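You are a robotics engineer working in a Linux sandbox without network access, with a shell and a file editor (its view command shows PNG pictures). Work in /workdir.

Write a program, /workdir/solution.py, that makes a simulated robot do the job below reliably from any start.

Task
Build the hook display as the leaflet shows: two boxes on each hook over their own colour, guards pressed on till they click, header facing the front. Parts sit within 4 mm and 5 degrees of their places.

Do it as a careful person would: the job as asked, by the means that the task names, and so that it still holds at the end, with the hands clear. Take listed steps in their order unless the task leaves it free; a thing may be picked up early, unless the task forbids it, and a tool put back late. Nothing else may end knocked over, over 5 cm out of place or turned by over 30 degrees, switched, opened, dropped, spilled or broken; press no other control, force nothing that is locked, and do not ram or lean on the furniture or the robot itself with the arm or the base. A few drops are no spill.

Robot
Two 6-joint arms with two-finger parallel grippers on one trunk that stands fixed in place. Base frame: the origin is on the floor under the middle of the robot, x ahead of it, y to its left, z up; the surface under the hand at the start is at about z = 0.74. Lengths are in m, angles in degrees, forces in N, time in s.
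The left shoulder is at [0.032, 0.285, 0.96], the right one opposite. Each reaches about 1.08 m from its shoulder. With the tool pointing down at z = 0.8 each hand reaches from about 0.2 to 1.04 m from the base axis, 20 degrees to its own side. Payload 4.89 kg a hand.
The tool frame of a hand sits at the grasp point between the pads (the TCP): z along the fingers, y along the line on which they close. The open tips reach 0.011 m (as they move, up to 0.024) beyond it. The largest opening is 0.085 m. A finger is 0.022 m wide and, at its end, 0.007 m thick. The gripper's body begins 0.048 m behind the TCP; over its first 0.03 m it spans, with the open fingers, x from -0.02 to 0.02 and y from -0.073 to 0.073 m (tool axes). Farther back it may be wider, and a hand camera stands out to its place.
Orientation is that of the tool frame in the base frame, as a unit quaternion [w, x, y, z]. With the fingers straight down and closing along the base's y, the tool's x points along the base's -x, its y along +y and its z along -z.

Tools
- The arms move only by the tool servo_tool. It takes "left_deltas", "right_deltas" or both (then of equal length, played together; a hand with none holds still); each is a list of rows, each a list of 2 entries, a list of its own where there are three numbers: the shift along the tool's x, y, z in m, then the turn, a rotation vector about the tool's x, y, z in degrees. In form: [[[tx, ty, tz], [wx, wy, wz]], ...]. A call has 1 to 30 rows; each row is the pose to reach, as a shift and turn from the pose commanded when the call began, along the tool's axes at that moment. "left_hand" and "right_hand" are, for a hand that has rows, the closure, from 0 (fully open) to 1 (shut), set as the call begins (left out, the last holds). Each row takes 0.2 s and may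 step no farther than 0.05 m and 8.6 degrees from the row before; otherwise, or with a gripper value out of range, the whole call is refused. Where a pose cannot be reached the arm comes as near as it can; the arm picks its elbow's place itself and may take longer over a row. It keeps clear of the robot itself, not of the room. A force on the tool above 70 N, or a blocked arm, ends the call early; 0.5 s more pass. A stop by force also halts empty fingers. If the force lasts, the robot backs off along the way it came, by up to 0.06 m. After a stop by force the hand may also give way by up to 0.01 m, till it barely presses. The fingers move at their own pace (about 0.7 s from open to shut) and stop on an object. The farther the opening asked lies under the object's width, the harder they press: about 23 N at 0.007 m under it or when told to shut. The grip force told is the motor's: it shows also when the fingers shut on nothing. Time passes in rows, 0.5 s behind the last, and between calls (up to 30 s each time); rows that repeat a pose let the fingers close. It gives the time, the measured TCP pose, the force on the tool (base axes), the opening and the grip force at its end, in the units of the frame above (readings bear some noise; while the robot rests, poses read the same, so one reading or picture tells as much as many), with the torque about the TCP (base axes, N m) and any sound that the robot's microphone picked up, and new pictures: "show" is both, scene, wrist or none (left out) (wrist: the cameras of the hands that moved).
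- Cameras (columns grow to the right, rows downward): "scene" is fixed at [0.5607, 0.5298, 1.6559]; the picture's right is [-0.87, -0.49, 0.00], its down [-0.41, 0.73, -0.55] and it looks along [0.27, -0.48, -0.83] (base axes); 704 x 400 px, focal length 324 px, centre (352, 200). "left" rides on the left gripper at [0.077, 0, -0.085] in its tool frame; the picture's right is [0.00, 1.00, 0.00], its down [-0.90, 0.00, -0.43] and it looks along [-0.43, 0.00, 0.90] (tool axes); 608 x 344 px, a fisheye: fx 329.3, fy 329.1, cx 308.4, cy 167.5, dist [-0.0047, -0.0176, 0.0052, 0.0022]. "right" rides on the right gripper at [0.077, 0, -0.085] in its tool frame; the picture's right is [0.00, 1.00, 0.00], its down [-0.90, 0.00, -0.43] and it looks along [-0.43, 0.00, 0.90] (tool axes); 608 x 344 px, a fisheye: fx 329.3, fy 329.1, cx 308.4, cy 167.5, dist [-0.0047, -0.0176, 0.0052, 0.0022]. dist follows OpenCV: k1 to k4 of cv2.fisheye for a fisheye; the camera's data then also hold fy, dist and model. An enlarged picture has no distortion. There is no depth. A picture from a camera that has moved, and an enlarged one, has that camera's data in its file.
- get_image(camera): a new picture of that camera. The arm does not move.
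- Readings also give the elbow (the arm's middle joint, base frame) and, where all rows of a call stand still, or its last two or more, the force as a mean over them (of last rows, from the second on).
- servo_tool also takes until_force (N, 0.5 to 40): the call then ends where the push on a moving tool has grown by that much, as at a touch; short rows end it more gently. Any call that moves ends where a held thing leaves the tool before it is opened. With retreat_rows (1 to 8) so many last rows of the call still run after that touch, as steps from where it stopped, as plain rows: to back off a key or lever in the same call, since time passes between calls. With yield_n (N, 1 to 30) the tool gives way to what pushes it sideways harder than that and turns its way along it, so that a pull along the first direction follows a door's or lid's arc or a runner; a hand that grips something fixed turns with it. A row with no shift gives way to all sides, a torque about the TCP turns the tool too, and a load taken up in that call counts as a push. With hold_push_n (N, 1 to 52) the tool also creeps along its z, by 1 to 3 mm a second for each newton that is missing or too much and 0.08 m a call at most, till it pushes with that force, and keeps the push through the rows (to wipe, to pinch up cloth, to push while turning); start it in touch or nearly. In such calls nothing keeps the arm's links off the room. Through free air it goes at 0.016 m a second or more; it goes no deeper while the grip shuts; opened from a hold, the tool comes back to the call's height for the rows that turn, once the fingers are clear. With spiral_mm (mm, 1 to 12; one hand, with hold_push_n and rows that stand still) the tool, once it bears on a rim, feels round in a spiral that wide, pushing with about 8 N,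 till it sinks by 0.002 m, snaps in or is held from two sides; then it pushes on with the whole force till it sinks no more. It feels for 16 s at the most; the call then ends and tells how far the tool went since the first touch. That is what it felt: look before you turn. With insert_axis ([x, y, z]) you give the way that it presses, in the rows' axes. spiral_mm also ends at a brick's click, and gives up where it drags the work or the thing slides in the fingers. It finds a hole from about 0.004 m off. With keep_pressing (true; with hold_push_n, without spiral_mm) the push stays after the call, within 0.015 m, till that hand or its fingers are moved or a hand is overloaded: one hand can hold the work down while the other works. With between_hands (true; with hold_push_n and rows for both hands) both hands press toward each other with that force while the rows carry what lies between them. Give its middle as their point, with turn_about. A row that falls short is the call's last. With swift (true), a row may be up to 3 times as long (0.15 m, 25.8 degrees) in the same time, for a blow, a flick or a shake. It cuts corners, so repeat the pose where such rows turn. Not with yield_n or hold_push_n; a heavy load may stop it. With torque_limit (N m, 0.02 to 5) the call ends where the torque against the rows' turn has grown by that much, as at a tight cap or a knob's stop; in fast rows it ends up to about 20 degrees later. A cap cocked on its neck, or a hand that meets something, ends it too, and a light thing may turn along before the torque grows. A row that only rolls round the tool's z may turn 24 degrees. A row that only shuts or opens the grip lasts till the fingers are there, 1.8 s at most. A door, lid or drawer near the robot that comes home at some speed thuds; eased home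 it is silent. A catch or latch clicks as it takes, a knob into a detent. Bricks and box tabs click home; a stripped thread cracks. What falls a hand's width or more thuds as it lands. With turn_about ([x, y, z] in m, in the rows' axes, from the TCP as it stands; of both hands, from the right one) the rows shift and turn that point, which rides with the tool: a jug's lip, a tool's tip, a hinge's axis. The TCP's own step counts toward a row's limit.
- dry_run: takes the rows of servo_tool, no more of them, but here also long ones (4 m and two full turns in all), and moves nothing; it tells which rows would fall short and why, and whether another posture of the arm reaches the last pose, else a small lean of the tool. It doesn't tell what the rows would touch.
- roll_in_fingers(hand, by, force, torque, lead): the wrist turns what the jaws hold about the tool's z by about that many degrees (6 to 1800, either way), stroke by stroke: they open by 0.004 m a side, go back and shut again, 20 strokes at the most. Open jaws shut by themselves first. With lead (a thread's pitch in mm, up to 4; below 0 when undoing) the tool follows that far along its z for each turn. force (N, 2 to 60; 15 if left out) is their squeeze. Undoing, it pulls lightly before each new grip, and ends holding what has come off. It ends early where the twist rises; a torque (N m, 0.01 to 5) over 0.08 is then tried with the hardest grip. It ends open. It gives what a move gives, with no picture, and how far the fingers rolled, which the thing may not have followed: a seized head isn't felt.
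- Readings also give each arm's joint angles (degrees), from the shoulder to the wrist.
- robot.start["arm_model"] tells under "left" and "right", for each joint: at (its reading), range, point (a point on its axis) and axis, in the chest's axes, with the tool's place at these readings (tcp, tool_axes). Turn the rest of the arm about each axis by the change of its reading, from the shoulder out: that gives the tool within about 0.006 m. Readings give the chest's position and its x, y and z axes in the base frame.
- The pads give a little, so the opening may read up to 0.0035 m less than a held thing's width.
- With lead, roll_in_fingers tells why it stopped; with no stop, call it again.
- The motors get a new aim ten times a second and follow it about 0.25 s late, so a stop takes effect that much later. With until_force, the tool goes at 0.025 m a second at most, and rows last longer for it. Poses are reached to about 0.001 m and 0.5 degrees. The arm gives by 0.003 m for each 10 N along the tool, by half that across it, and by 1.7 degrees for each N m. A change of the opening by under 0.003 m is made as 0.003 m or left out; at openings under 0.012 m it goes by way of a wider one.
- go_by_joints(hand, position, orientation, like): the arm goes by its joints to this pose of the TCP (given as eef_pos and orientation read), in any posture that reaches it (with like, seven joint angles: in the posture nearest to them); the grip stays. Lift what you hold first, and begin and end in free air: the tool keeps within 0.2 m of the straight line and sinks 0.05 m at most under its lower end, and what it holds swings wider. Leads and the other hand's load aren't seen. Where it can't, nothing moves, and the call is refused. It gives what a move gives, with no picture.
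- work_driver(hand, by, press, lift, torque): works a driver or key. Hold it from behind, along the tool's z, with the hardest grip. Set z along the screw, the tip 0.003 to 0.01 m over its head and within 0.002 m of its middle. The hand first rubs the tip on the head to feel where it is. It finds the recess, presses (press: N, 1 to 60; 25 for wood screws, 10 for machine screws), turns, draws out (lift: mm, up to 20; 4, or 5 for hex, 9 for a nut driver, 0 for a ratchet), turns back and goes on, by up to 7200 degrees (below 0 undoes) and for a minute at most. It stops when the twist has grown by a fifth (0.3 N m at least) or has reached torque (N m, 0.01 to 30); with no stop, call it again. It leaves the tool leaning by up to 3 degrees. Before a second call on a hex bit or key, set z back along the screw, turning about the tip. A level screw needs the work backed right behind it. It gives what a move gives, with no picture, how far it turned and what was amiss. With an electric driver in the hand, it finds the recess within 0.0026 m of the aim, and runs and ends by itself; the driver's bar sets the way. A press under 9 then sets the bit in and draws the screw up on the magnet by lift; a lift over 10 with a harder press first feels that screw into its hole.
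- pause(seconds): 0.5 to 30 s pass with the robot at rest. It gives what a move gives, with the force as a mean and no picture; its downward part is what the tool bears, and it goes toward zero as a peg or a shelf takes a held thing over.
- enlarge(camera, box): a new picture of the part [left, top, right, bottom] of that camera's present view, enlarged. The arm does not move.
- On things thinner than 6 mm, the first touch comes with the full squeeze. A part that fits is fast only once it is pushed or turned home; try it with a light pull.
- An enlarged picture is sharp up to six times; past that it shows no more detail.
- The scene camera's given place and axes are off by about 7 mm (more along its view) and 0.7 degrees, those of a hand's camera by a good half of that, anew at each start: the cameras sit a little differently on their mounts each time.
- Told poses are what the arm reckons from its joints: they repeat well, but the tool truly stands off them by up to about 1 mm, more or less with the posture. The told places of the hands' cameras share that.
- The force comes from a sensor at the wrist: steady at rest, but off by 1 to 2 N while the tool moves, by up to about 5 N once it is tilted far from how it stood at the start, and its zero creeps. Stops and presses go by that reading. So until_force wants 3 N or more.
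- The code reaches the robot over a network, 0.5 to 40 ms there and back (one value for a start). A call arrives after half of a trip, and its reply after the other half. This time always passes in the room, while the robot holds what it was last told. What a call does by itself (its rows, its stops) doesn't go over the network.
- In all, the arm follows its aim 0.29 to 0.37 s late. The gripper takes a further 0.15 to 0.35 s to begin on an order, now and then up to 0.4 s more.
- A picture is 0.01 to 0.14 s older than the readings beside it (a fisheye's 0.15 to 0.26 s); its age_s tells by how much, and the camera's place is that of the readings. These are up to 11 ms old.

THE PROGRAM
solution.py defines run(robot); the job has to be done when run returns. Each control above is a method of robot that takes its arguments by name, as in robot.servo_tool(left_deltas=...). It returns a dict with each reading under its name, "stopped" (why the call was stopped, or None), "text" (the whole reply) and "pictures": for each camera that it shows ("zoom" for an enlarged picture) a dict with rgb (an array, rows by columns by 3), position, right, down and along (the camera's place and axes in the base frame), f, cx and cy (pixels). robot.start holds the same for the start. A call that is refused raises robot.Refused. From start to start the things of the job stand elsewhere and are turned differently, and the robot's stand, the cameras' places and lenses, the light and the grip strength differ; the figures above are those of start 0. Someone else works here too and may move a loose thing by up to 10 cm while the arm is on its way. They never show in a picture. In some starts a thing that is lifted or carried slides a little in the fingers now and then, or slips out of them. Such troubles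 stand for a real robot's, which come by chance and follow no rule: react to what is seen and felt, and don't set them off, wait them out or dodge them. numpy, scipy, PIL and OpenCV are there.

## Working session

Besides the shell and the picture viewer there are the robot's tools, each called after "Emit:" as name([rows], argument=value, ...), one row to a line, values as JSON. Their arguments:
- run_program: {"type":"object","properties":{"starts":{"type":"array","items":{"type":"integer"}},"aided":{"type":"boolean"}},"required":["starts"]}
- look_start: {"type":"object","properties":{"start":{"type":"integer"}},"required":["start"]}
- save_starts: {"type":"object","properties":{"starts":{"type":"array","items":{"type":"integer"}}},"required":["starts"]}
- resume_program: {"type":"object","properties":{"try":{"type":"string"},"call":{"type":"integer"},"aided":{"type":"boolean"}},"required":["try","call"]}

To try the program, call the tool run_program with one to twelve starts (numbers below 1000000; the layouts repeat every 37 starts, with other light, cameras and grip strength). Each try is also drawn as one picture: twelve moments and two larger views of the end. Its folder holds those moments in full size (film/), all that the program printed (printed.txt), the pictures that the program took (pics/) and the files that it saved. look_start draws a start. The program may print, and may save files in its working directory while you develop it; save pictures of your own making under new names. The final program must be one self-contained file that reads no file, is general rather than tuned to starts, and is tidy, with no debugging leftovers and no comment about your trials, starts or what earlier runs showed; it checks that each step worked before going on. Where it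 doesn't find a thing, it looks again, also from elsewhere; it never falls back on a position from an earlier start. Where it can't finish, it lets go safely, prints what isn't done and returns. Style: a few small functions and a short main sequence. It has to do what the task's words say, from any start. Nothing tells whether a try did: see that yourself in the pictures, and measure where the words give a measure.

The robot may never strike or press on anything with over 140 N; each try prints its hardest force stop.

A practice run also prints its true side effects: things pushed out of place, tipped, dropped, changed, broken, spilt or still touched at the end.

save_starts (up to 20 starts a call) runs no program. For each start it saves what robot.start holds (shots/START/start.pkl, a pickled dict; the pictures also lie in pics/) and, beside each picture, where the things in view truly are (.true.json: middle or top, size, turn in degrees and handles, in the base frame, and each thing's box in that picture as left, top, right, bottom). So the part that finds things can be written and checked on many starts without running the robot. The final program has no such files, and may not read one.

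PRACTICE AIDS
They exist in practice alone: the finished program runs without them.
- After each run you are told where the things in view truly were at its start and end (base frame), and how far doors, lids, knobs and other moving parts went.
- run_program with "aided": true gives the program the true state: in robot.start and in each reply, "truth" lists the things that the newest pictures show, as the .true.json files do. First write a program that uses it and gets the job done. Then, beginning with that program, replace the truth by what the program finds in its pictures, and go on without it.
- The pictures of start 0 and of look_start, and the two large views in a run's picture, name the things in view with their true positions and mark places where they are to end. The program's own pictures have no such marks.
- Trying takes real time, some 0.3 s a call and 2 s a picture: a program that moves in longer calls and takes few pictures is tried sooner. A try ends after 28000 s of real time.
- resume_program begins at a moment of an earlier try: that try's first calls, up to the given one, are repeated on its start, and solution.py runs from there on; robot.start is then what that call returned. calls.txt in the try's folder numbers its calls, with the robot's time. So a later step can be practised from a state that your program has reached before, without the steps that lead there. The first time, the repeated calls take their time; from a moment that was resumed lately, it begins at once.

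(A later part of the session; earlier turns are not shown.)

Emit:
run_program(starts=[10,38,40,41,42,43,44,45], aided=true)

```text
start 10: the program ran to its end; ended at 1715 s after 679 calls; force stops 0; side effects: none; picture: runs/019_start10/film.png
truly, at the start (base frame, m): peg panel middle [1.012, -0.323, 0.835], turned -88.0 degrees; header sign middle [1.003, -0.048, 0.768], turned 84.0 degrees; display hook middle [0.879, -0.295, 0.779], turned -118.0 degrees; lens wipes box middle [0.825, 0.152, 0.787], turned -90.0 degrees; lens wipes box middle [0.845, 0.265, 0.787], turned -51.0 degrees; display hook middle [0.855, -0.339, 0.779], turned -118.0 degrees; shoe wipes box middle [0.72, 0.319, 0.787], turned -88.0 degrees; shoe wipes box middle [0.916, 0.125, 0.787], turned -118.0 degrees; display hook middle [0.832, -0.383, 0.779], turned -118.0 degrees; stain wipes box middle [0.763, 0.107, 0.787], turned -76.0 degrees; stain wipes box middle [0.916, 0.209, 0.787], turned -84.0 degrees; tip guard middle [0.7, -0.244, 0.75], turned -55.0 degrees; tip guard middle [0.748, -0.321, 0.75], turned -120.0 degrees; tip guard middle [0.758, -0.446, 0.75], turned 49.0 degrees; hook rest middle [0.88, -0.352, 0.768], turned -118.0 degrees; display foot middle [0.845, -0.1, 0.763], turned -90.0 degrees
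truly, at the end (base frame, m): peg panel middle [0.887, -0.148, 0.845], turned -88.0 degrees; header sign middle [1.003, -0.048, 0.768], turned 84.0 degrees; display hook middle [0.864, -0.31, 0.747], turned 106.0 degrees; lens wipes box middle [0.825, 0.152, 0.787], turned -90.0 degrees; lens wipes box middle [0.845, 0.265, 0.787], turned -51.0 degrees; display hook middle [0.845, -0.073, 0.896], turned -88.0 degrees; shoe wipes box middle [0.72, 0.319, 0.787], turned -88.0 degrees; shoe wipes box middle [0.916, 0.125, 0.787], turned -118.0 degrees; display hook middle [0.848, -0.149, 0.896], turned -88.0 degrees; stain wipes box middle [0.763, 0.107, 0.787], turned -76.0 degrees; stain wipes box middle [0.916, 0.209, 0.787], turned -84.0 degrees; tip guard middle [0.7, -0.244, 0.75], turned -55.0 degrees; tip guard middle [0.748, -0.321, 0.75], turned -120.0 degrees; tip guard middle [0.758, -0.446, 0.75], turned 49.0 degrees; night pad pack middle [0.65, 0.812, 1.117], turned 1.0 degrees

108 The hook over red met resistance; lining it up again. | 114 The hook over red met resistance; lining it up again. | 118 !panel is not where it was. | 118 set down hook | 119 !hook slipped. | 147 amiss hook over yellow gone | 147 amiss hook over teal gone | 166 set down hook | 167 !right arm was stopped: stopped in row 30 (right hand): the arm was bl | 167 set down hook | 199 amiss panel [ 0.2 16.2  0.3] 0.4 | 227 !fingers met something on their way. | 255 amiss panel [-0.4 18.6  1.2] 0.6 | 262 !fingers met some ... ['676 Not done: panel, hook over teal, hook over yellow, hook over red, rear'] | real 1980 s

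start 38: the program ran to its end; ended at 891 s after 497 calls; force stops 0; side effects: none; picture: runs/019_start38/film.png
truly, at the start (base frame, m): peg panel middle [1.012, -0.428, 0.835], turned -103.0 degrees; header sign middle [1.042, 0.027, 0.768], turned -66.0 degrees; display hook middle [0.878, -0.357, 0.779], turned -90.0 degrees; lens wipes box middle [0.726, 0.152, 0.787], turned -90.0 degrees; lens wipes box middle [0.797, 0.193, 0.787], turned -78.0 degrees; display hook middle [0.878, -0.407, 0.779], turned -90.0 degrees; shoe wipes box middle [0.875, 0.315, 0.787], turned -94.0 degrees; shoe wipes box middle [0.904, 0.082, 0.787], turned -118.0 degrees; display hook middle [0.878, -0.457, 0.779], turned -90.0 degrees; stain wipes box middle [0.74, 0.079, 0.787], turned -101.0 degrees; stain wipes box middle [0.945, 0.191, 0.787], turned -119.0 degrees; tip guard middle [0.685, -0.274, 0.75], turned -61.0 degrees; tip guard middle [0.731, -0.288, 0.75], turned 106.0 degrees; tip guard middle [0.784, -0.332, 0.75], turned -80.0 degrees; hook rest middle [0.906, -0.407, 0.768], turned -90.0 degrees; display foot middle [0.845, -0.1, 0.763], turned -90.0 degrees
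truly, at the end (base frame, m): peg panel middle [0.884, -0.1, 0.845], turned -90.0 degrees; header sign middle [0.883, -0.1, 0.949], turned -90.0 degrees; display hook middle [0.845, -0.024, 0.895], turned -90.0 degrees; lens wipes box middle [0.833, -0.024, 0.847], turned -90.0 degrees; lens wipes box middle [0.855, -0.024, 0.847], turned -90.0 degrees; display hook middle [0.845, -0.1, 0.895], turned -90.0 degrees; shoe wipes box middle [0.831, -0.1, 0.847], turned -90.0 degrees; shoe wipes box middle [0.856, -0.1, 0.847], turned -90.0 degrees; display hook middle [0.845, -0.176, 0.895], turned -90.0 degrees; stain wipes box middle [0.833, -0.175, 0.847], turned -90.0 degrees; stain wipes box middle [0.857, -0.176, 0.847], turned -90.0 degrees; tip guard middle [0.801, -0.024, 0.883], turned -92.0 degrees; tip guard middle [0.801, -0.1, 0.883], turned 89.0 degrees; tip guard middle [0.801, -0.176, 0.883], turned -91.0 degrees; night pad pack middle [0.65, 0.812, 1.117], turned 1.0 degrees

109 The hook over red met resistance; lining it up again. | 115 The hook over red met resistance; lining it up again. | 351 amiss front red box [-3.1  0.7  0.2] 0.5 | 351 amiss front yellow box [-4.2  0.3 -0.2] 0.6 | 351 amiss front teal box [-3.8 -0.   0.8] 0.6 | 351 amiss rear red box [-4.7  0.5  0.7] 0.3 | 351 amiss rear yellow box [-5.8 -0.7  0. ] 2.3 | 351 amiss rear teal box [-4.8 -0.   0.6] 0.4 | 370 amiss rear yellow box [-3.2 -0.2  0.1] 1.2 | 494 The display is built. ...  | real 1106 s

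start 40: the program ran to its end; ended at 914 s after 490 calls; force stops 0; side effects: none; picture: runs/019_start40/film.png
truly, at the start (base frame, m): peg panel middle [1.006, -0.336, 0.835], turned -64.0 degrees; header sign middle [0.948, 0.099, 0.768], turned -97.0 degrees; display hook middle [0.776, -0.278, 0.779], turned -66.0 degrees; lens wipes box middle [0.66, 0.263, 0.787], turned -111.0 degrees; lens wipes box middle [0.811, 0.332, 0.787], turned -101.0 degrees; display hook middle [0.796, -0.324, 0.779], turned -66.0 degrees; shoe wipes box middle [0.659, 0.353, 0.787], turned 162.0 degrees; shoe wipes box middle [0.778, 0.177, 0.787], turned -109.0 degrees; display hook middle [0.816, -0.369, 0.779], turned -66.0 degrees; stain wipes box middle [0.852, 0.145, 0.787], turned -98.0 degrees; stain wipes box middle [0.703, 0.174, 0.787], turned 34.0 degrees; tip guard middle [0.676, -0.175, 0.75], turned -69.0 degrees; tip guard middle [0.635, -0.208, 0.75], turned -64.0 degrees; tip guard middle [0.675, -0.336, 0.75], turned -144.0 degrees; hook rest middle [0.822, -0.312, 0.768], turned -66.0 degrees; display foot middle [0.795, -0.05, 0.763], turned -90.0 degrees
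truly, at the end (base frame, m): peg panel middle [0.834, -0.05, 0.845], turned -90.0 degrees; header sign middle [0.833, -0.049, 0.949], turned -90.0 degrees; display hook middle [0.795, 0.027, 0.895], turned -90.0 degrees; lens wipes box middle [0.808, 0.027, 0.847], turned -90.0 degrees; lens wipes box middle [0.783, 0.027, 0.847], turned -90.0 degrees; display hook middle [0.795, -0.049, 0.895], turned -90.0 degrees; shoe wipes box middle [0.808, -0.049, 0.847], turned 90.0 degrees; shoe wipes box middle [0.783, -0.049, 0.847], turned -90.0 degrees; display hook middle [0.795, -0.126, 0.895], turned -90.0 degrees; stain wipes box middle [0.783, -0.126, 0.847], turned -91.0 degrees; stain wipes box middle [0.806, -0.126, 0.847], turned 89.0 degrees; tip guard middle [0.751, 0.027, 0.883], turned -100.0 degrees; tip guard middle [0.751, -0.049, 0.883], turned -91.0 degrees; tip guard middle [0.751, -0.126, 0.883], turned -89.0 degrees

109 The hook over red met resistance; lining it up again. | 347 amiss front red box [-3.7  0.1  0.4] 0.5 | 347 amiss front yellow box [-5.2  0.2  0.6] 0.3 | 347 amiss rear red box [-4.2  0.3  0.9] 0.5 | 347 amiss rear yellow box [-5.7  0.2  0.6] 0.7 | 347 amiss rear teal box [-2.7  0.   1.2] 0.4 | 453 amiss rear yellow box [-3.1  0.2  0.8] 0.5 | 487 The display is built. ...  | real 1149 s

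start 41: the program ran to its end; ended at 1538 s after 819 calls; force stops 0; side effects: none; picture: runs/019_start41/film.png
truly, at the start (base frame, m): peg panel middle [1.052, -0.441, 0.835], turned -93.0 degrees; header sign middle [1.059, 0.107, 0.768], turned -101.0 degrees; display hook middle [0.923, -0.28, 0.779], turned -89.0 degrees; lens wipes box middle [0.839, 0.209, 0.787], turned 11.0 degrees; lens wipes box middle [0.943, 0.293, 0.787], turned -64.0 degrees; display hook middle [0.923, -0.33, 0.779], turned -89.0 degrees; shoe wipes box middle [0.833, 0.292, 0.787], turned -91.0 degrees; shoe wipes box middle [0.96, 0.12, 0.787], turned -104.0 degrees; display hook middle [0.924, -0.38, 0.779], turned -89.0 degrees; stain wipes box middle [0.814, 0.081, 0.787], turned -88.0 degrees; stain wipes box middle [0.931, 0.198, 0.787], turned -100.0 degrees; tip guard middle [0.751, -0.219, 0.75], turned -87.0 degrees; tip guard middle [0.819, -0.34, 0.75], turned -110.0 degrees; tip guard middle [0.742, -0.413, 0.75], turned 69.0 degrees
truly, at the end (base frame, m): peg panel middle [0.934, -0.1, 0.845], turned -90.0 degrees; header sign middle [0.933, -0.1, 0.949], turned -90.0 degrees; display hook middle [0.895, -0.023, 0.895], turned -90.0 degrees; lens wipes box middle [0.907, -0.023, 0.847], turned -90.0 degrees; lens wipes box middle [0.882, -0.023, 0.847], turned -90.0 degrees; display hook middle [0.895, -0.099, 0.895], turned -90.0 degrees; shoe wipes box middle [0.907, -0.099, 0.847], turned -90.0 degrees; shoe wipes box middle [0.883, -0.099, 0.847], turned -89.0 degrees; display hook middle [0.895, -0.175, 0.895], turned -90.0 degrees; stain wipes box middle [0.908, -0.175, 0.847], turned -90.0 degrees; stain wipes box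 middle [0.883, -0.175, 0.847], turned -90.0 degrees; tip guard middle [0.851, -0.023, 0.883], turned -90.0 degrees; tip guard middle [0.851, -0.099, 0.883], turned -90.0 degrees; tip guard middle [0.851, -0.175, 0.883], turned 90.0 degrees

301 !panel is not where it was. | 301 set down guard | 332 amiss front red box [-3.3  0.1  1.9] 0.3 | 332 amiss front yellow box [-6.7 -0.5  2.2] 1.1 | 332 amiss front teal box [-7.  -0.5  1.3] 0.3 | 332 amiss rear red box [-5.6  0.   1.8] 0.5 | 332 amiss rear yellow box [-4.1 -0.2  1.8] 1.3 | 332 amiss rear teal box [-2.6 -0.3  1.5] 1.1 | 477 set down header | 516 amiss front yellow box [-2.7 -0.5  0.9] 1.2 | 516 amiss front teal box [-3.6 -0.1  1.1] 0.7 | 516 amiss rear red box [-3.5 -0.2  1.1] 1.4 | 516 amiss re ... ['816 The display is built.'] | real 1845 s

start 42: the program ran to its end; ended at 971 s after 535 calls; force stops 0; side effects: none; picture: runs/019_start42/film.png
truly, at the start (base frame, m): peg panel middle [0.994, -0.21, 0.835], turned -101.0 degrees; header sign middle [0.922, 0.211, 0.768], turned -58.0 degrees; display hook middle [0.8, -0.244, 0.779], turned -90.0 degrees; lens wipes box middle [0.691, 0.261, 0.787], turned -87.0 degrees; lens wipes box middle [0.777, 0.339, 0.787], turned -155.0 degrees; display hook middle [0.8, -0.294, 0.779], turned -90.0 degrees; shoe wipes box middle [0.746, 0.217, 0.787], turned -56.0 degrees; shoe wipes box middle [0.775, 0.123, 0.787], turned -91.0 degrees; display hook middle [0.8, -0.344, 0.779], turned -90.0 degrees; stain wipes box middle [0.707, 0.143, 0.787], turned 177.0 degrees; stain wipes box middle [0.822, 0.259, 0.787], turned -70.0 degrees; tip guard middle [0.683, -0.222, 0.75], turned 144.0 degrees; tip guard middle [0.721, -0.27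, 0.75], turned -96.0 degrees; tip guard middle [0.784, -0.431, 0.75], turned -86.0 degrees
truly, at the end (base frame, m): peg panel middle [0.834, -0.05, 0.845], turned -90.0 degrees; header sign middle [0.833, -0.049, 0.949], turned -90.0 degrees; display hook middle [0.795, 0.026, 0.895], turned -90.0 degrees; lens wipes box middle [0.808, 0.026, 0.847], turned -89.0 degrees; lens wipes box middle [0.782, 0.026, 0.847], turned -90.0 degrees; display hook middle [0.795, -0.05, 0.895], turned -90.0 degrees; shoe wipes box middle [0.783, -0.05, 0.847], turned -90.0 degrees; shoe wipes box middle [0.807, -0.05, 0.847], turned -90.0 degrees; display hook middle [0.795, -0.126, 0.895], turned -90.0 degrees; stain wipes box middle [0.807, -0.126, 0.847], turned 90.0 degrees; stain wipes box middle [0.784, -0.126, 0.847], turned -90.0 degrees; tip guard middle [0.751, 0.026, 0.883], turned 86.0 degrees; tip guard middle [0.751, -0.05, 0.883], turned -90.0 degrees; tip guard middle [0.751, -0.126, 0.883], turned -91.0 degrees

51 The panel met resistance; lining it up again. | 57 The panel met resistance; lining it up again. | 353 amiss front red box [-3.3  0.3  1.7] 0.8 | 353 amiss front yellow box [-5.4 -0.3  1.2] 0.3 | 353 amiss front teal box [-5.7  0.1  1. ] 0.7 | 353 amiss rear red box [-6.  -0.   1.8] 1.3 | 353 amiss rear yellow box [-7.4 -0.3  1.2] 0.6 | 353 amiss rear teal box [-7.4  0.1  1. ] 0.5 | 479 amiss rear red box [-2.2 -0.6  1.7] 0.8 | 479 amiss rear teal box [-2.7  0.1  0.7] 0.7 | 532 The display is built. ...  | real 1173 s

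start 43: the program ran to its end; ended at 1557 s after 820 calls; force stops 0; side effects: none; picture: runs/019_start43/film.png
truly, at the start (base frame, m): peg panel middle [1.022, -0.222, 0.835], turned -66.0 degrees; header sign middle [1.002, 0.206, 0.768], turned 74.0 degrees; display hook middle [0.853, -0.237, 0.779], turned -111.0 degrees; lens wipes box middle [0.703, 0.256, 0.787], turned -95.0 degrees; lens wipes box middle [0.985, 0.406, 0.787], turned -49.0 degrees; display hook middle [0.835, -0.283, 0.779], turned -111.0 degrees; shoe wipes box middle [0.757, 0.3, 0.787], turned -80.0 degrees; shoe wipes box middle [0.863, 0.185, 0.787], turned -69.0 degrees; display hook middle [0.817, -0.33, 0.779], turned -111.0 degrees; stain wipes box middle [0.694, 0.133, 0.787], turned -114.0 degrees; stain wipes box middle [0.837, 0.267, 0.787], turned -111.0 degrees; tip guard middle [0.698, -0.169, 0.75], turned -66.0 degrees; tip guard middle [0.777, -0.183, 0.75], turned -69.0 degrees; tip guard middle [0.741, -0.328, 0.75], turned -103.0 degrees
truly, at the end (base frame, m): peg panel middle [0.888, 0.0, 0.845], turned -88.0 degrees; header sign middle [0.886, 0.0, 0.949], turned -88.0 degrees; display hook middle [0.848, -0.001, 0.895], turned -88.0 degrees; lens wipes box middle [0.858, 0.075, 0.847], turned -88.0 degrees; lens wipes box middle [0.834, 0.074, 0.847], turned -88.0 degrees; display hook middle [0.846, 0.074, 0.895], turned -88.0 degrees; shoe wipes box middle [0.861, -0.001, 0.847], turned -88.0 degrees; shoe wipes box middle [0.837, -0.001, 0.847], turned 91.0 degrees; display hook middle [0.851, -0.078, 0.895], turned -88.0 degrees; stain wipes box middle [0.863, -0.078, 0.847], turned -88.0 degrees; stain wipes box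 middle [0.839, -0.078, 0.847], turned -88.0 degrees; tip guard middle [0.805, -0.002, 0.883], turned -89.0 degrees; tip guard middle [0.803, 0.073, 0.883], turned -89.0 degrees; tip guard middle [0.807, -0.079, 0.883], turned -88.0 degrees

228 amiss front yellow box [-1.7  0.4  1.9] 2.5 | 342 set down header | 380 amiss front red box [-8.5 -1.2  0.5] 0.3 | 380 amiss front yellow box [-2.4 -0.   1.6] 1.2 | 380 amiss front teal box [-7.6 -0.3  0.8] 0.3 | 380 amiss rear red box [-11.3  -1.2   0.6] 0.7 | 380 amiss rear yellow box [-5.2  0.1  1.3] 2.0 | 380 amiss rear teal box [-3.9 -0.3  1. ] 1.0 | 437 amiss rear yellow box [-2.3  0.2  1.8] 2.6 | 524 amiss rear red box [-2.6 -1.2  0.9] 0.5 | 524 amiss rear yellow box [-4.2 -0.2  1.5] 1.4 | 573 amiss fron ... ['817 The display is built.'] | real 1983 s

start 44: the program ran to its end; ended at 649 s after 325 calls; force stops 0; side effects: none; picture: runs/019_start44/film.png
truly, at the start (base frame, m): peg panel middle [0.999, -0.243, 0.835], turned -78.0 degrees; header sign middle [0.948, 0.165, 0.768], turned -67.0 degrees; display hook middle [0.829, -0.285, 0.779], turned -106.0 degrees; lens wipes box middle [0.665, 0.229, 0.787], turned -82.0 degrees; lens wipes box middle [0.864, 0.344, 0.787], turned 144.0 degrees; display hook middle [0.815, -0.333, 0.779], turned -106.0 degrees; shoe wipes box middle [0.784, 0.259, 0.787], turned 86.0 degrees; shoe wipes box middle [0.777, 0.16, 0.787], turned 37.0 degrees; display hook middle [0.801, -0.381, 0.779], turned -106.0 degrees; stain wipes box middle [0.641, 0.052, 0.787], turned -100.0 degrees; stain wipes box middle [0.825, 0.264, 0.787], turned -90.0 degrees; tip guard middle [0.746, -0.26, 0.75], turned -125.0 degrees; tip guard middle [0.636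, -0.262, 0.75], turned -121.0 degrees; tip guard middle [0.723, -0.309, 0.75], turned -57.0 degrees; display foot middle [0.795, -0.05, 0.763], turned -90.0 degrees; hook rest middle [0.842, -0.341, 0.768], turned -106.0 degrees
truly, at the end (base frame, m): peg panel middle [0.834, -0.05, 0.845], turned -90.0 degrees; header sign middle [0.948, 0.165, 0.768], turned -67.0 degrees; display hook middle [0.795, 0.026, 0.895], turned -90.0 degrees; lens wipes box middle [0.805, 0.026, 0.847], turned -90.0 degrees; lens wipes box middle [0.783, 0.026, 0.847], turned 90.0 degrees; display hook middle [0.795, -0.05, 0.895], turned -90.0 degrees; shoe wipes box middle [0.804, -0.05, 0.847], turned 90.0 degrees; shoe wipes box middle [0.782, -0.05, 0.847], turned 90.0 degrees; display hook middle [0.795, -0.126, 0.895], turned -90.0 degrees; stain wipes box middle [0.806, -0.126, 0.847], turned -90.0 degrees; stain wipes box middle [0.781, -0.126, 0.847], turned -90.0 degrees; tip guard middle [0.751, 0.026, 0.883], turned -90.0 degrees; tip guard middle [0.636, -0.262, 0.75], turned -121.0 degrees; tip guard middle [0.751, -0.05, 0.883], turned -92.0 degrees; display foot middle [0.795, -0.05, 0.763], turned -90.0 degrees; hook rest middle [0.842, -0.341, 0.768], turned -106.0 degrees
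TRUE panel max 1.1; hook max 1.8; box -2 -3 -1 -0 -1 -2 max 3.5; guard max 76.0; header max 302.9
44 !panel slipped. | 320 !right arm has no free way. | 320 !right arm has no free way back. | 320 !right arm has no free way back. | 320 !right arm has no free way back. | 320 !right arm has no free way back. | 320 !right arm has no free way back. | 320 !right arm has no free way back. | 320 !right arm has no free way back. | 320 !right arm has no free way back. | 320 !right arm has no free way back. | 320 !right arm has no free way back. | 320 !right arm has no free way back. | 320 !right arm has no free way back. ... ['322 Not done: guard over red, header'] | real 809 s

start 45: the program ran to its end; ended at 2381 s after 1179 calls; force stops 0; side effects: none; picture: runs/019_start45/film.png
truly, at the start (base frame, m): peg panel middle [0.982, -0.465, 0.835], turned -77.0 degrees; header sign middle [0.874, 0.255, 0.768], turned -85.0 degrees; display hook middle [0.82, -0.339, 0.779], turned -101.0 degrees; lens wipes box middle [0.643, 0.059, 0.787], turned -65.0 degrees; lens wipes box middle [0.819, 0.213, 0.787], turned -113.0 degrees; display hook middle [0.811, -0.388, 0.779], turned -101.0 degrees; shoe wipes box middle [0.73, 0.254, 0.787], turned -101.0 degrees; shoe wipes box middle [0.874, 0.077, 0.787], turned 38.0 degrees; display hook middle [0.802, -0.437, 0.779], turned -101.0 degrees; stain wipes box middle [0.71, 0.037, 0.787], turned -117.0 degrees; stain wipes box middle [0.808, 0.092, 0.787], turned 71.0 degrees; tip guard middle [0.654, -0.366, 0.75], turned -105.0 degrees; tip guard middle [0.719, -0.395, 0.75], turned -101.0 degrees; tip guard middle [0.683, -0.514, 0.75], turned -125.0 degrees; hook rest middle [0.839,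 -0.393, 0.768], turned -101.0 degrees; display foot middle [0.795, -0.15, 0.763], turned -90.0 degrees
truly, at the end (base frame, m): peg panel middle [0.835, -0.15, 0.845], turned -90.0 degrees; header sign middle [0.834, -0.149, 0.949], turned -89.0 degrees; display hook middle [0.795, -0.074, 0.895], turned -90.0 degrees; lens wipes box middle [0.808, -0.074, 0.847], turned -89.0 degrees; lens wipes box middle [0.783, -0.074, 0.847], turned -90.0 degrees; display hook middle [0.796, -0.15, 0.895], turned -90.0 degrees; shoe wipes box middle [0.808, -0.15, 0.847], turned -89.0 degrees; shoe wipes box middle [0.783, -0.15, 0.847], turned 91.0 degrees; display hook middle [0.796, -0.226, 0.895], turned -90.0 degrees; stain wipes box middle [0.809, -0.226, 0.847], turned -90.0 degrees; stain wipes box middle [0.784, -0.226, 0.847], turned 90.0 degrees; tip guard middle [0.752, -0.151, 0.883], turned -90.0 degrees; tip guard middle [0.752, -0.075, 0.883], turned -90.0 degrees; tip guard middle [0.753, -0.226, 0.883], turned -89.0 degrees; night pad pack middle [0.6, 0.762, 1.117], turned 1.0 degrees; night pad pack middle [0.73, 0.762, 1.117], turned 1.0 degrees

185 !right arm was stopped: stopped in row 4 (right hand): the held thing  | 185 set down teal box | 282 !fingers shut at 0.0 mm instead of 18 mm. | 310 amiss rear yellow box [-3.6  0.3  0.8] 1.3 | 310 amiss rear teal box [-2.6  0.   1.3] 0.6 | 361 !guard does not show in the fingers. | 361 set down guard | 407 !guard does not show in the fingers. | 407 set down guard | 441 Setback: a yellow box is not where it was. | 481 !guard does not show in the fingers. | 481 set down guard | 580 !panel is not where it was. |  ... ['1176 The display is built.'] | real 2709 s
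```

```bash
cd /workdir && ls && wc -l src/*.py && ls runs | tail -30
```

```text
__pycache__
dev.py
exp.py
fake.py
lib0.py
meas.py
mk.sh
mont.py
off.py
pics
plan_dev.py
restore.py
runs
shots
solution.py
src
src_015
start0
sub.py
v
  114 src/a_geometry.py
  214 src/b_arm.py
  132 src/c_parts.py
  276 src/d_vision.py
  283 src/e_world.py
  139 src/f_grips.py
  372 src/g_task.py
  122 src/z_debug.py
 1652 total
009_start5
010_start5
011_start5
012_start5
013_start1
013_start11
013_start14
013_start15
013_start16
013_start17
013_start19
013_start4
013_start8
013_start9
014_start16
015_start1
016_start1
017_start10
017_start2
017_start38
017_start40
018_start40
019_start10
019_start38
019_start40
019_start41
019_start42
019_start43
019_start44
019_start45
```

```bash
cd /workdir && cat src/a_geometry.py src/b_arm.py
```

```text
"""Builds the hook display: panel, hooks, boxes, guards and header, in the leaflet's order.

Poses are 4x4 matrices in metres. A cuboid is the 4x4 matrix that maps the cube [-1, 1]^3 onto it.
Each part's own frame has x pointing to the back of the finished display, y to the left and z up.
"""
import collections
import functools
import itertools

import cv2
import numpy as np
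from scipy.optimize import least_squares
from scipy.spatial import ConvexHull
from scipy.spatial.transform import Rotation

X, Y, Z = np.eye(3)
MM = 0.001
TABLE = 0.74
norm, inv = np.linalg.norm, np.linalg.inv


class Trouble(Exception):
    """A step did not work."""


# ---------------------------------------------------------------- geometry

def pose(position=(0, 0, 0), rotvec=(0, 0, 0)):
    """One pose, or a stack of poses if the arguments are stacks."""
    position, rotvec = np.broadcast_arrays(np.asarray(position, float), np.asarray(rotvec, float))
    T = np.tile(np.eye(4), position.shape[:-1] + (1, 1))
    T[..., :3, :3] = Rotation.from_rotvec(rotvec.copy()).as_matrix()
    T[..., :3, 3] = position
    return T


def shift(x=0, y=0, z=0):
    """A translation given in millimetres."""
    T = np.eye(4)
    T[:3, 3] = x * MM, y * MM, z * MM
    return T


def turn(axis, degrees):
    return pose(rotvec=np.multiply.outer(np.radians(degrees), axis))


def rotvec_of(T):
    return Rotation.from_matrix(T[..., :3, :3]).as_rotvec()


def apply(T, points):
    return points @ T[..., :3, :3].swapaxes(-1, -2) + (T[..., None, :3, 3] if T.ndim > 2 else T[:3, 3])


def unit(v):
    return v / (norm(v, axis=-1, keepdims=True) + 1e-12)


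def apart(A, B):
    """Distance in metres and angle in degrees between two poses."""
    return norm(A[:3, 3] - B[:3, 3]), np.degrees(norm(rotvec_of(inv(A) @ B)))


def between(A, B, share):
    """Poses on the straight way from A to B."""
    share = np.asarray(share, float)[..., None]
    T = A @ pose(rotvec=share * rotvec_of(inv(A) @ B))
    T[..., :3, 3] = A[:3, 3] + share * (B[:3, 3] - A[:3, 3])
    return T


def block(x0, x1, y0, y1, z0, z1):
    """A cuboid given by its limits in millimetres."""
    half = np.abs([x1 - x0, y1 - y0, z1 - z0]) * MM / 2
    return shift((x0 + x1) / 2, (y0 + y1) / 2, (z0 + z1) / 2) @ np.diag([*half, 1])


def bar(p, q, across, half_across, half_thick, overhang=0.0):
    """A cuboid that runs from p to q."""
    along = unit(q - p)
    third = along[[1, 2, 0]] * across[[2, 0, 1]] - along[[2, 0, 1]] * across[[1, 2, 0]]
    T = np.eye(4)
    T[:3] = np.array([along * (norm(q - p) / 2 + overhang), across * half_across, third * half_thick, (p + q) / 2]).T
    return T


def corners(cuboids):
    return apply(np.reshape(cuboids, (-1, 4, 4)), np.array(list(itertools.product((-1.0, 1.0), repeat=3)))).reshape(-1, 3)


def clearance(a, b, enough=0.03):
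    """The least gap between two stacks of cuboids, by separating axes; negative where they overlap."""
    offset = b[None, :, :3, 3] - a[:, None, :3, 3]
    extent = np.abs(a[:, None, :3, :3]).sum(-1) + np.abs(b[:, :3, :3]).sum(-1)
    i, j = np.nonzero((np.abs(offset) - extent).max(-1) < enough)
    if not len(i):
        return enough
    A, B = a[i, :3, :3], b[j, :3, :3]
    u, v = unit(A.swapaxes(1, 2)), unit(B.swapaxes(1, 2))
    axes = np.concatenate([u, v, np.cross(u[:, :, None], v[:, None]).reshape(-1, 9, 3)], 1)
    axes = np.where(norm(axes, axis=-1, keepdims=True) < 1e-4, u[:, :1], unit(axes))
    gaps = np.abs(axes @ offset[i, j, :, None])[..., 0] - np.abs(axes @ A).sum(-1) - np.abs(axes @ B).sum(-1)
    return min(enough, gaps.max(1).min())


def behind(eye, points, cuboids):
    """For each cuboid and each point, whether the cuboid hides the point from the eye."""
    local = inv(cuboids)
    start = apply(local, eye[None])
    ray = apply(local, points) - start + 1e-12
    near, far = (-np.sign(ray) - start) / ray, (np.sign(ray) - start) / ray
    inside = np.minimum(far.min(-1), 1) - np.maximum(near.max(-1), 0)
    return inside * norm(points - eye, axis=1) > 1.2 * MM

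# ---------------------------------------------------------------- the arms

UPPER_ARM, FOREARM, WRIST_ASIDE, WRIST_LINK, HAND_LENGTH = 0.425, 0.392, 0.134, 0.1, 0.242
WIDEST = 0.085
POINT_DOWN = np.diag([-1.0, 1.0, -1.0, 1.0])
RISES = (0, 0.03, 0.07, 0.12, 0.18, 0.25, 0.33)
MIRROR = np.diag([1.0, -1.0, 1.0, 1.0])
HAND_BODY = np.array([block(-17, 17, -21, 21, -75, -51), block(-22, 22, -44, 44, -105, -72),
                      block(-39, 39, -39, 39, -165, -100), block(-60, -35, -19, 19, -132, -86),
                      shift(84, 0, -103) @ turn(Y, -25.5) @ block(-19, 19, -20, 20, -19, 19),
                      block(38, 75, -8, 8, -136, -108), block(-46, 46, -46, 46, -305, -165)])


def fingertip(gap):
    """How far the fingers reach beyond the TCP at this opening."""
    return np.interp(gap / MM, [0, 26, 50, 60, 66, 85], [24, 23.8, 20.9, 18.8, 17.2, 11]) * MM


@functools.lru_cache(64)
def hand_cuboids(gap):
    half, tip = gap / MM / 2, fingertip(gap) / MM
    root, knuckle = np.array([0, half + 7, tip - 44]) * MM, np.array([0, half + 30, tip - 50]) * MM
    finger = np.array([block(-11, 11, half, half + 7.5, tip - 38, tip - 2), block(-8, 8, half, half + 7.5, tip - 4, tip),
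                       block(-9, 9, half + 7, half + 13.5, tip - 45, tip - 6),
                       bar(root, knuckle, X, 0.015, 0.007), bar(root, np.array([0, 0.013, -0.082]), X, 0.02, 0.006),
                       bar(knuckle, np.array([0, 0.058 + 0.1 * gap, -0.067 - 0.3 * gap]), X, 0.017, 0.008, 0.007)])
    return np.concatenate([finger, MIRROR @ finger, HAND_BODY])


def camera_pose(picture):
    """The pose whose axes are a picture's right, down and along."""
    T = np.eye(4)
    T[:3] = np.array([picture[key] for key in ('right', 'down', 'along', 'position')]).T
    return T


class Arm:
    """One arm: its kinematics, its shape, its camera and its moves."""

    def __init__(self, robot, name):
        self.robot, self.name = robot, name
        self.side = 1 if name == 'left' else -1
        self.base = np.array([0.06, 0.42 * self.side, 0.96])
        self.home = pose([0.5, 0.4 * self.side, 1.1]) @ POINT_DOWN
        self.grip = self.held = self.grasp = self.held_gap = self.taken_from = None
        self.read(robot.start)
        self.aim = self.tool
        self.lens = robot.start['pictures'][name]
        self.mount = inv(self.tool) @ camera_pose(self.lens)
        self.mount_error, self.white_balance = np.zeros(6), None

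    def joints(self, T):
        """Azimuth, shoulder, elbow, hand pitch, hand yaw and roll for a tool pose; None if out of reach."""
        wrist = T[:3, 3] - HAND_LENGTH * T[:3, 2] - self.base
        radius = np.hypot(wrist[0], wrist[1])
        if radius < 0.25:
            return None
        azimuth = np.arctan2(wrist[1], wrist[0]) + self.side * np.arcsin(WRIST_ASIDE / radius)
        c, s = np.cos(azimuth), np.sin(azimuth)
        x, _, z = (np.array([[c, s, 0], [-s, c, 0], [0, 0, 1]]) @ T[:3, :3]).T
        pitch, yaw = np.arctan2(-z[0], -z[2]), np.arccos(np.clip(-self.side * z[1], -1, 1))
        out = c * wrist[0] + s * wrist[1] - WRIST_LINK * np.cos(pitch)
        up = wrist[2] + WRIST_LINK * np.sin(pitch)
        bend = (out ** 2 + up ** 2 - UPPER_ARM ** 2 - FOREARM ** 2) / (2 * UPPER_ARM * FOREARM)
        if not -0.85 < bend < 0.96:
            return None
        elbow = np.arccos(bend)
        shoulder = np.arctan2(out, up) - np.arctan2(FOREARM * np.sin(elbow), UPPER_ARM + FOREARM * bend)
        link = np.array([np.cos(pitch), 0, -np.sin(pitch)])
        roll = np.arctan2(self.side * link @ np.cross(x, z), -link @ x)
        within = np.degrees([shoulder + elbow - pitch, yaw, roll, pitch])
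        if np.any(within < [-20, 17, -170, -110]) or np.any(within > [250, 160, 170, 110]):
            return None
        return np.array([azimuth, shoulder, elbow, pitch, yaw, roll])

    def skeleton(self, q):
        """The arm's sideways axis and its joints' places, from the elbow to the wrist."""
        azimuth, shoulder, elbow, pitch = q[:4]
        out = np.array([np.cos(azimuth), np.sin(azimuth), 0])
        inward = self.side * np.array([out[1], -out[0], 0])
        a = self.base + UPPER_ARM * (np.sin(shoulder) * out + np.cos(shoulder) * Z)
        b = a + FOREARM * (np.sin(shoulder + elbow) * out + np.cos(shoulder + elbow) * Z)
        c = b + WRIST_ASIDE * inward
        return inward, a, b, c, c + WRIST_LINK * (np.cos(pitch) * out - np.sin(pitch) * Z)

    def tool_at(self, q):
        azimuth, _, _, pitch, yaw, roll = np.degrees(q)
        T = turn(Z, azimuth) @ turn(Y, pitch) @ turn(X, self.side * (yaw - 90)) @ POINT_DOWN @ turn(Z, -self.side * roll)
        T[:3, 3] = self.skeleton(q)[-1] + HAND_LENGTH * T[:3, 2]
        return T

    def links(self, q):
        """Upper arm, forearm and the two wrist housings as cuboids."""
        inward, a, b, c, d = self.skeleton(q)
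        return np.array([bar(self.base + 0.138 * inward, a + 0.138 * inward, inward, 0.07, 0.06, 0.06),
                         bar(a, b, inward, 0.062, 0.05, 0.048),
                         bar(b, c, unit(d - c), 0.048, 0.048), bar(c, d, inward, 0.048, 0.048, 0.05)])

    def body(self):
        """The arm and its hand as they stand now."""
        hand = self.tool @ hand_cuboids(round(self.gap, 3))
        q = self.joints(self.tool)
        return hand if q is None else np.concatenate([hand, self.links(q)])

    def read(self, reply):
        rotation = Rotation.from_quat(np.roll(reply[self.name + '_orientation'], -1))
        self.tool = pose(reply[self.name + '_eef_pos'], rotation.as_rotvec())
        self.force = np.array(reply[self.name + '_ft_force'], float)
        self.gap = float(reply[self.name + '_finger_gap'])
        self.heard = reply['text'].partition('heard:')[2]
        if self.held:
            self.held.pose = self.tool @ self.grasp

    def servo(self, poses, gap=None, **options):
        """Goes through up to 30 poses; returns why it was stopped, or None."""
        steps = inv(self.aim) @ np.array(poses)
        options[self.name + '_deltas'] = np.stack([steps[:, :3, 3], np.degrees(rotvec_of(steps))], 1).tolist()
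        if gap is not None:
            options[self.name + '_hand'] = float(np.clip(1 - gap / WIDEST, 0, 1))
        force_before = self.force
        reply = self.robot.servo_tool(**options)
        self.read(reply)
        distance, angle = apart(poses[-1], self.tool)
        stopped = reply['stopped'] or ('fell short' if distance > 0.02 or angle > 5 else None)
        touching = norm(self.force - force_before) > 3 or norm(self.force) > 7
        self.aim = self.tool if stopped else poses[-1] if touching else between(poses[-1], self.tool, 0.5)
        if self.held and (self.gap < self.held_gap - 2 * MM or 'left the tool' in str(stopped)):
            thing, self.held = self.held, None
            thing.dropped = True
            raise Trouble(f'the {thing.kind.name} slipped out of the fingers')
        return stopped

    def follow(self, waypoints, step=0.04, settle=1, **options):
        """Goes along straight lines through the waypoints, at most one step a row, and settles."""
        rows, last = [], self.aim
        for T in waypoints:
            distance, angle = apart(last, T)
            count = int(np.ceil(max(distance / step, angle / 7.5) - 1e-6))
            rows += list(between(last, T, np.arange(1, count + 1) / count)) if count else []
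            last = T
        rows += [last] * settle
        for first in range(0, len(rows), 30):
            stopped = self.servo(rows[first:first + 30], **options)
            if stopped:
                return stopped
        return None

    def go(self, waypoints, step=0.04):
        """Follows waypoints through free air and comes to rest."""
        if stopped := self.follow(waypoints, step, settle=2):
            raise Trouble(f'the {self.name} arm was stopped: {stopped}')

    def set_gap(self, gap):
        self.servo([self.aim], gap)

    def room(self, T, gap, obstacles, load=None):
        """The clearance that the arm, its hand and its load have at a tool pose; negative where it cannot be."""
        q = self.joints(T)
        if q is None:
            return -1.0
        hand, links = T @ hand_cuboids(round(gap, 3)), self.links(q)
        carried = hand[:-1] if load is None else np.concatenate([hand[:-1], T @ load])
        return min(clearance(carried, obstacles), clearance(np.concatenate([hand[-1:], links]), obstacles) - 0.008,
                   2 * clearance(carried, links[:2]))

    def room_along(self, waypoints, gap, obstacles, load=None):
        """The least clearance on the straight lines through the waypoints."""
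        least = self.room(waypoints[0], gap, obstacles, load)
        for A, B in zip(waypoints, waypoints[1:]):
            if least < 0:
                break
            count = int(norm(A[:3, 3] - B[:3, 3]) / 0.018) + 1
            for T in between(A, B, np.arange(1, count + 1) / count):
                least = min(least, self.room(T, gap, obstacles, load))
        return least

    def swing(self, A, B, straight):
        """Poses from A to B that turn the hand by its joints, with the TCP on a straight line if asked."""
        qa, qb = self.joints(A), self.joints(B)
        if qa is None or qb is None:
            return None
        count = int(max(apart(A, B)[0] / 0.03, norm(np.degrees(qb - qa)[[0, 3, 4, 5]]) / 6.5)) + 1
        share = np.arange(1, count + 1) / count
        poses = np.array([self.tool_at(qa + s * (qb - qa)) for s in share])
        if straight:
            poses[:, :3, 3] = between(A, B, share)[:, :3, 3]
        return list(poses)

    def route(self, start, goal, gap, obstacles, load=None, margin=0.016):
        """The lowest free way from start to goal as a list of poses, or None. It may rise and draw in at both ends."""
        ends = [(T[:3, 3], self.room(T, gap, obstacles, load)) for T in (start, goal)]

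        def free(T):
            wanted = min(margin, *(room + 0.2 * norm(T[:3, 3] - p) for p, room in ends)) - 0.002
            return self.room(T, gap, obstacles, load) >= max(wanted, -0.01)

        def passable(poses):
            return (poses and all(map(free, poses[::4])) and all(map(free, poses))
                    and np.abs(np.diff([self.joints(T) for T in poses], axis=0)).max(initial=0) < 0.45)

        @functools.cache
        def escapes(end, up):
            T = (start, goal)[end]
            share = np.linspace(0, 1, 2 + int(up / 0.025))[:, None]
            inward = unit((self.base - T[:3, 3]) * [1, 1, 0])
            ways = (list(pose(share * up * Z + share ** 2 * back * inward) @ T) for back in (0, 0.02, 0.04, 0.08, 0.14, 0.2))
            return list(itertools.islice(filter(passable, ways), 2))

        for rises in sorted(itertools.product(RISES, repeat=2), key=sum):
            for out, home, straight in itertools.product(escapes(0, rises[0]), escapes(1, rises[1]), (True, False)):
                if passable(across := self.swing(out[-1], home[-1], straight)):
                    return out + across + home[::-1]
        return self.route(start, goal, gap, obstacles, load, margin / 2) if margin > 0.005 else None
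```

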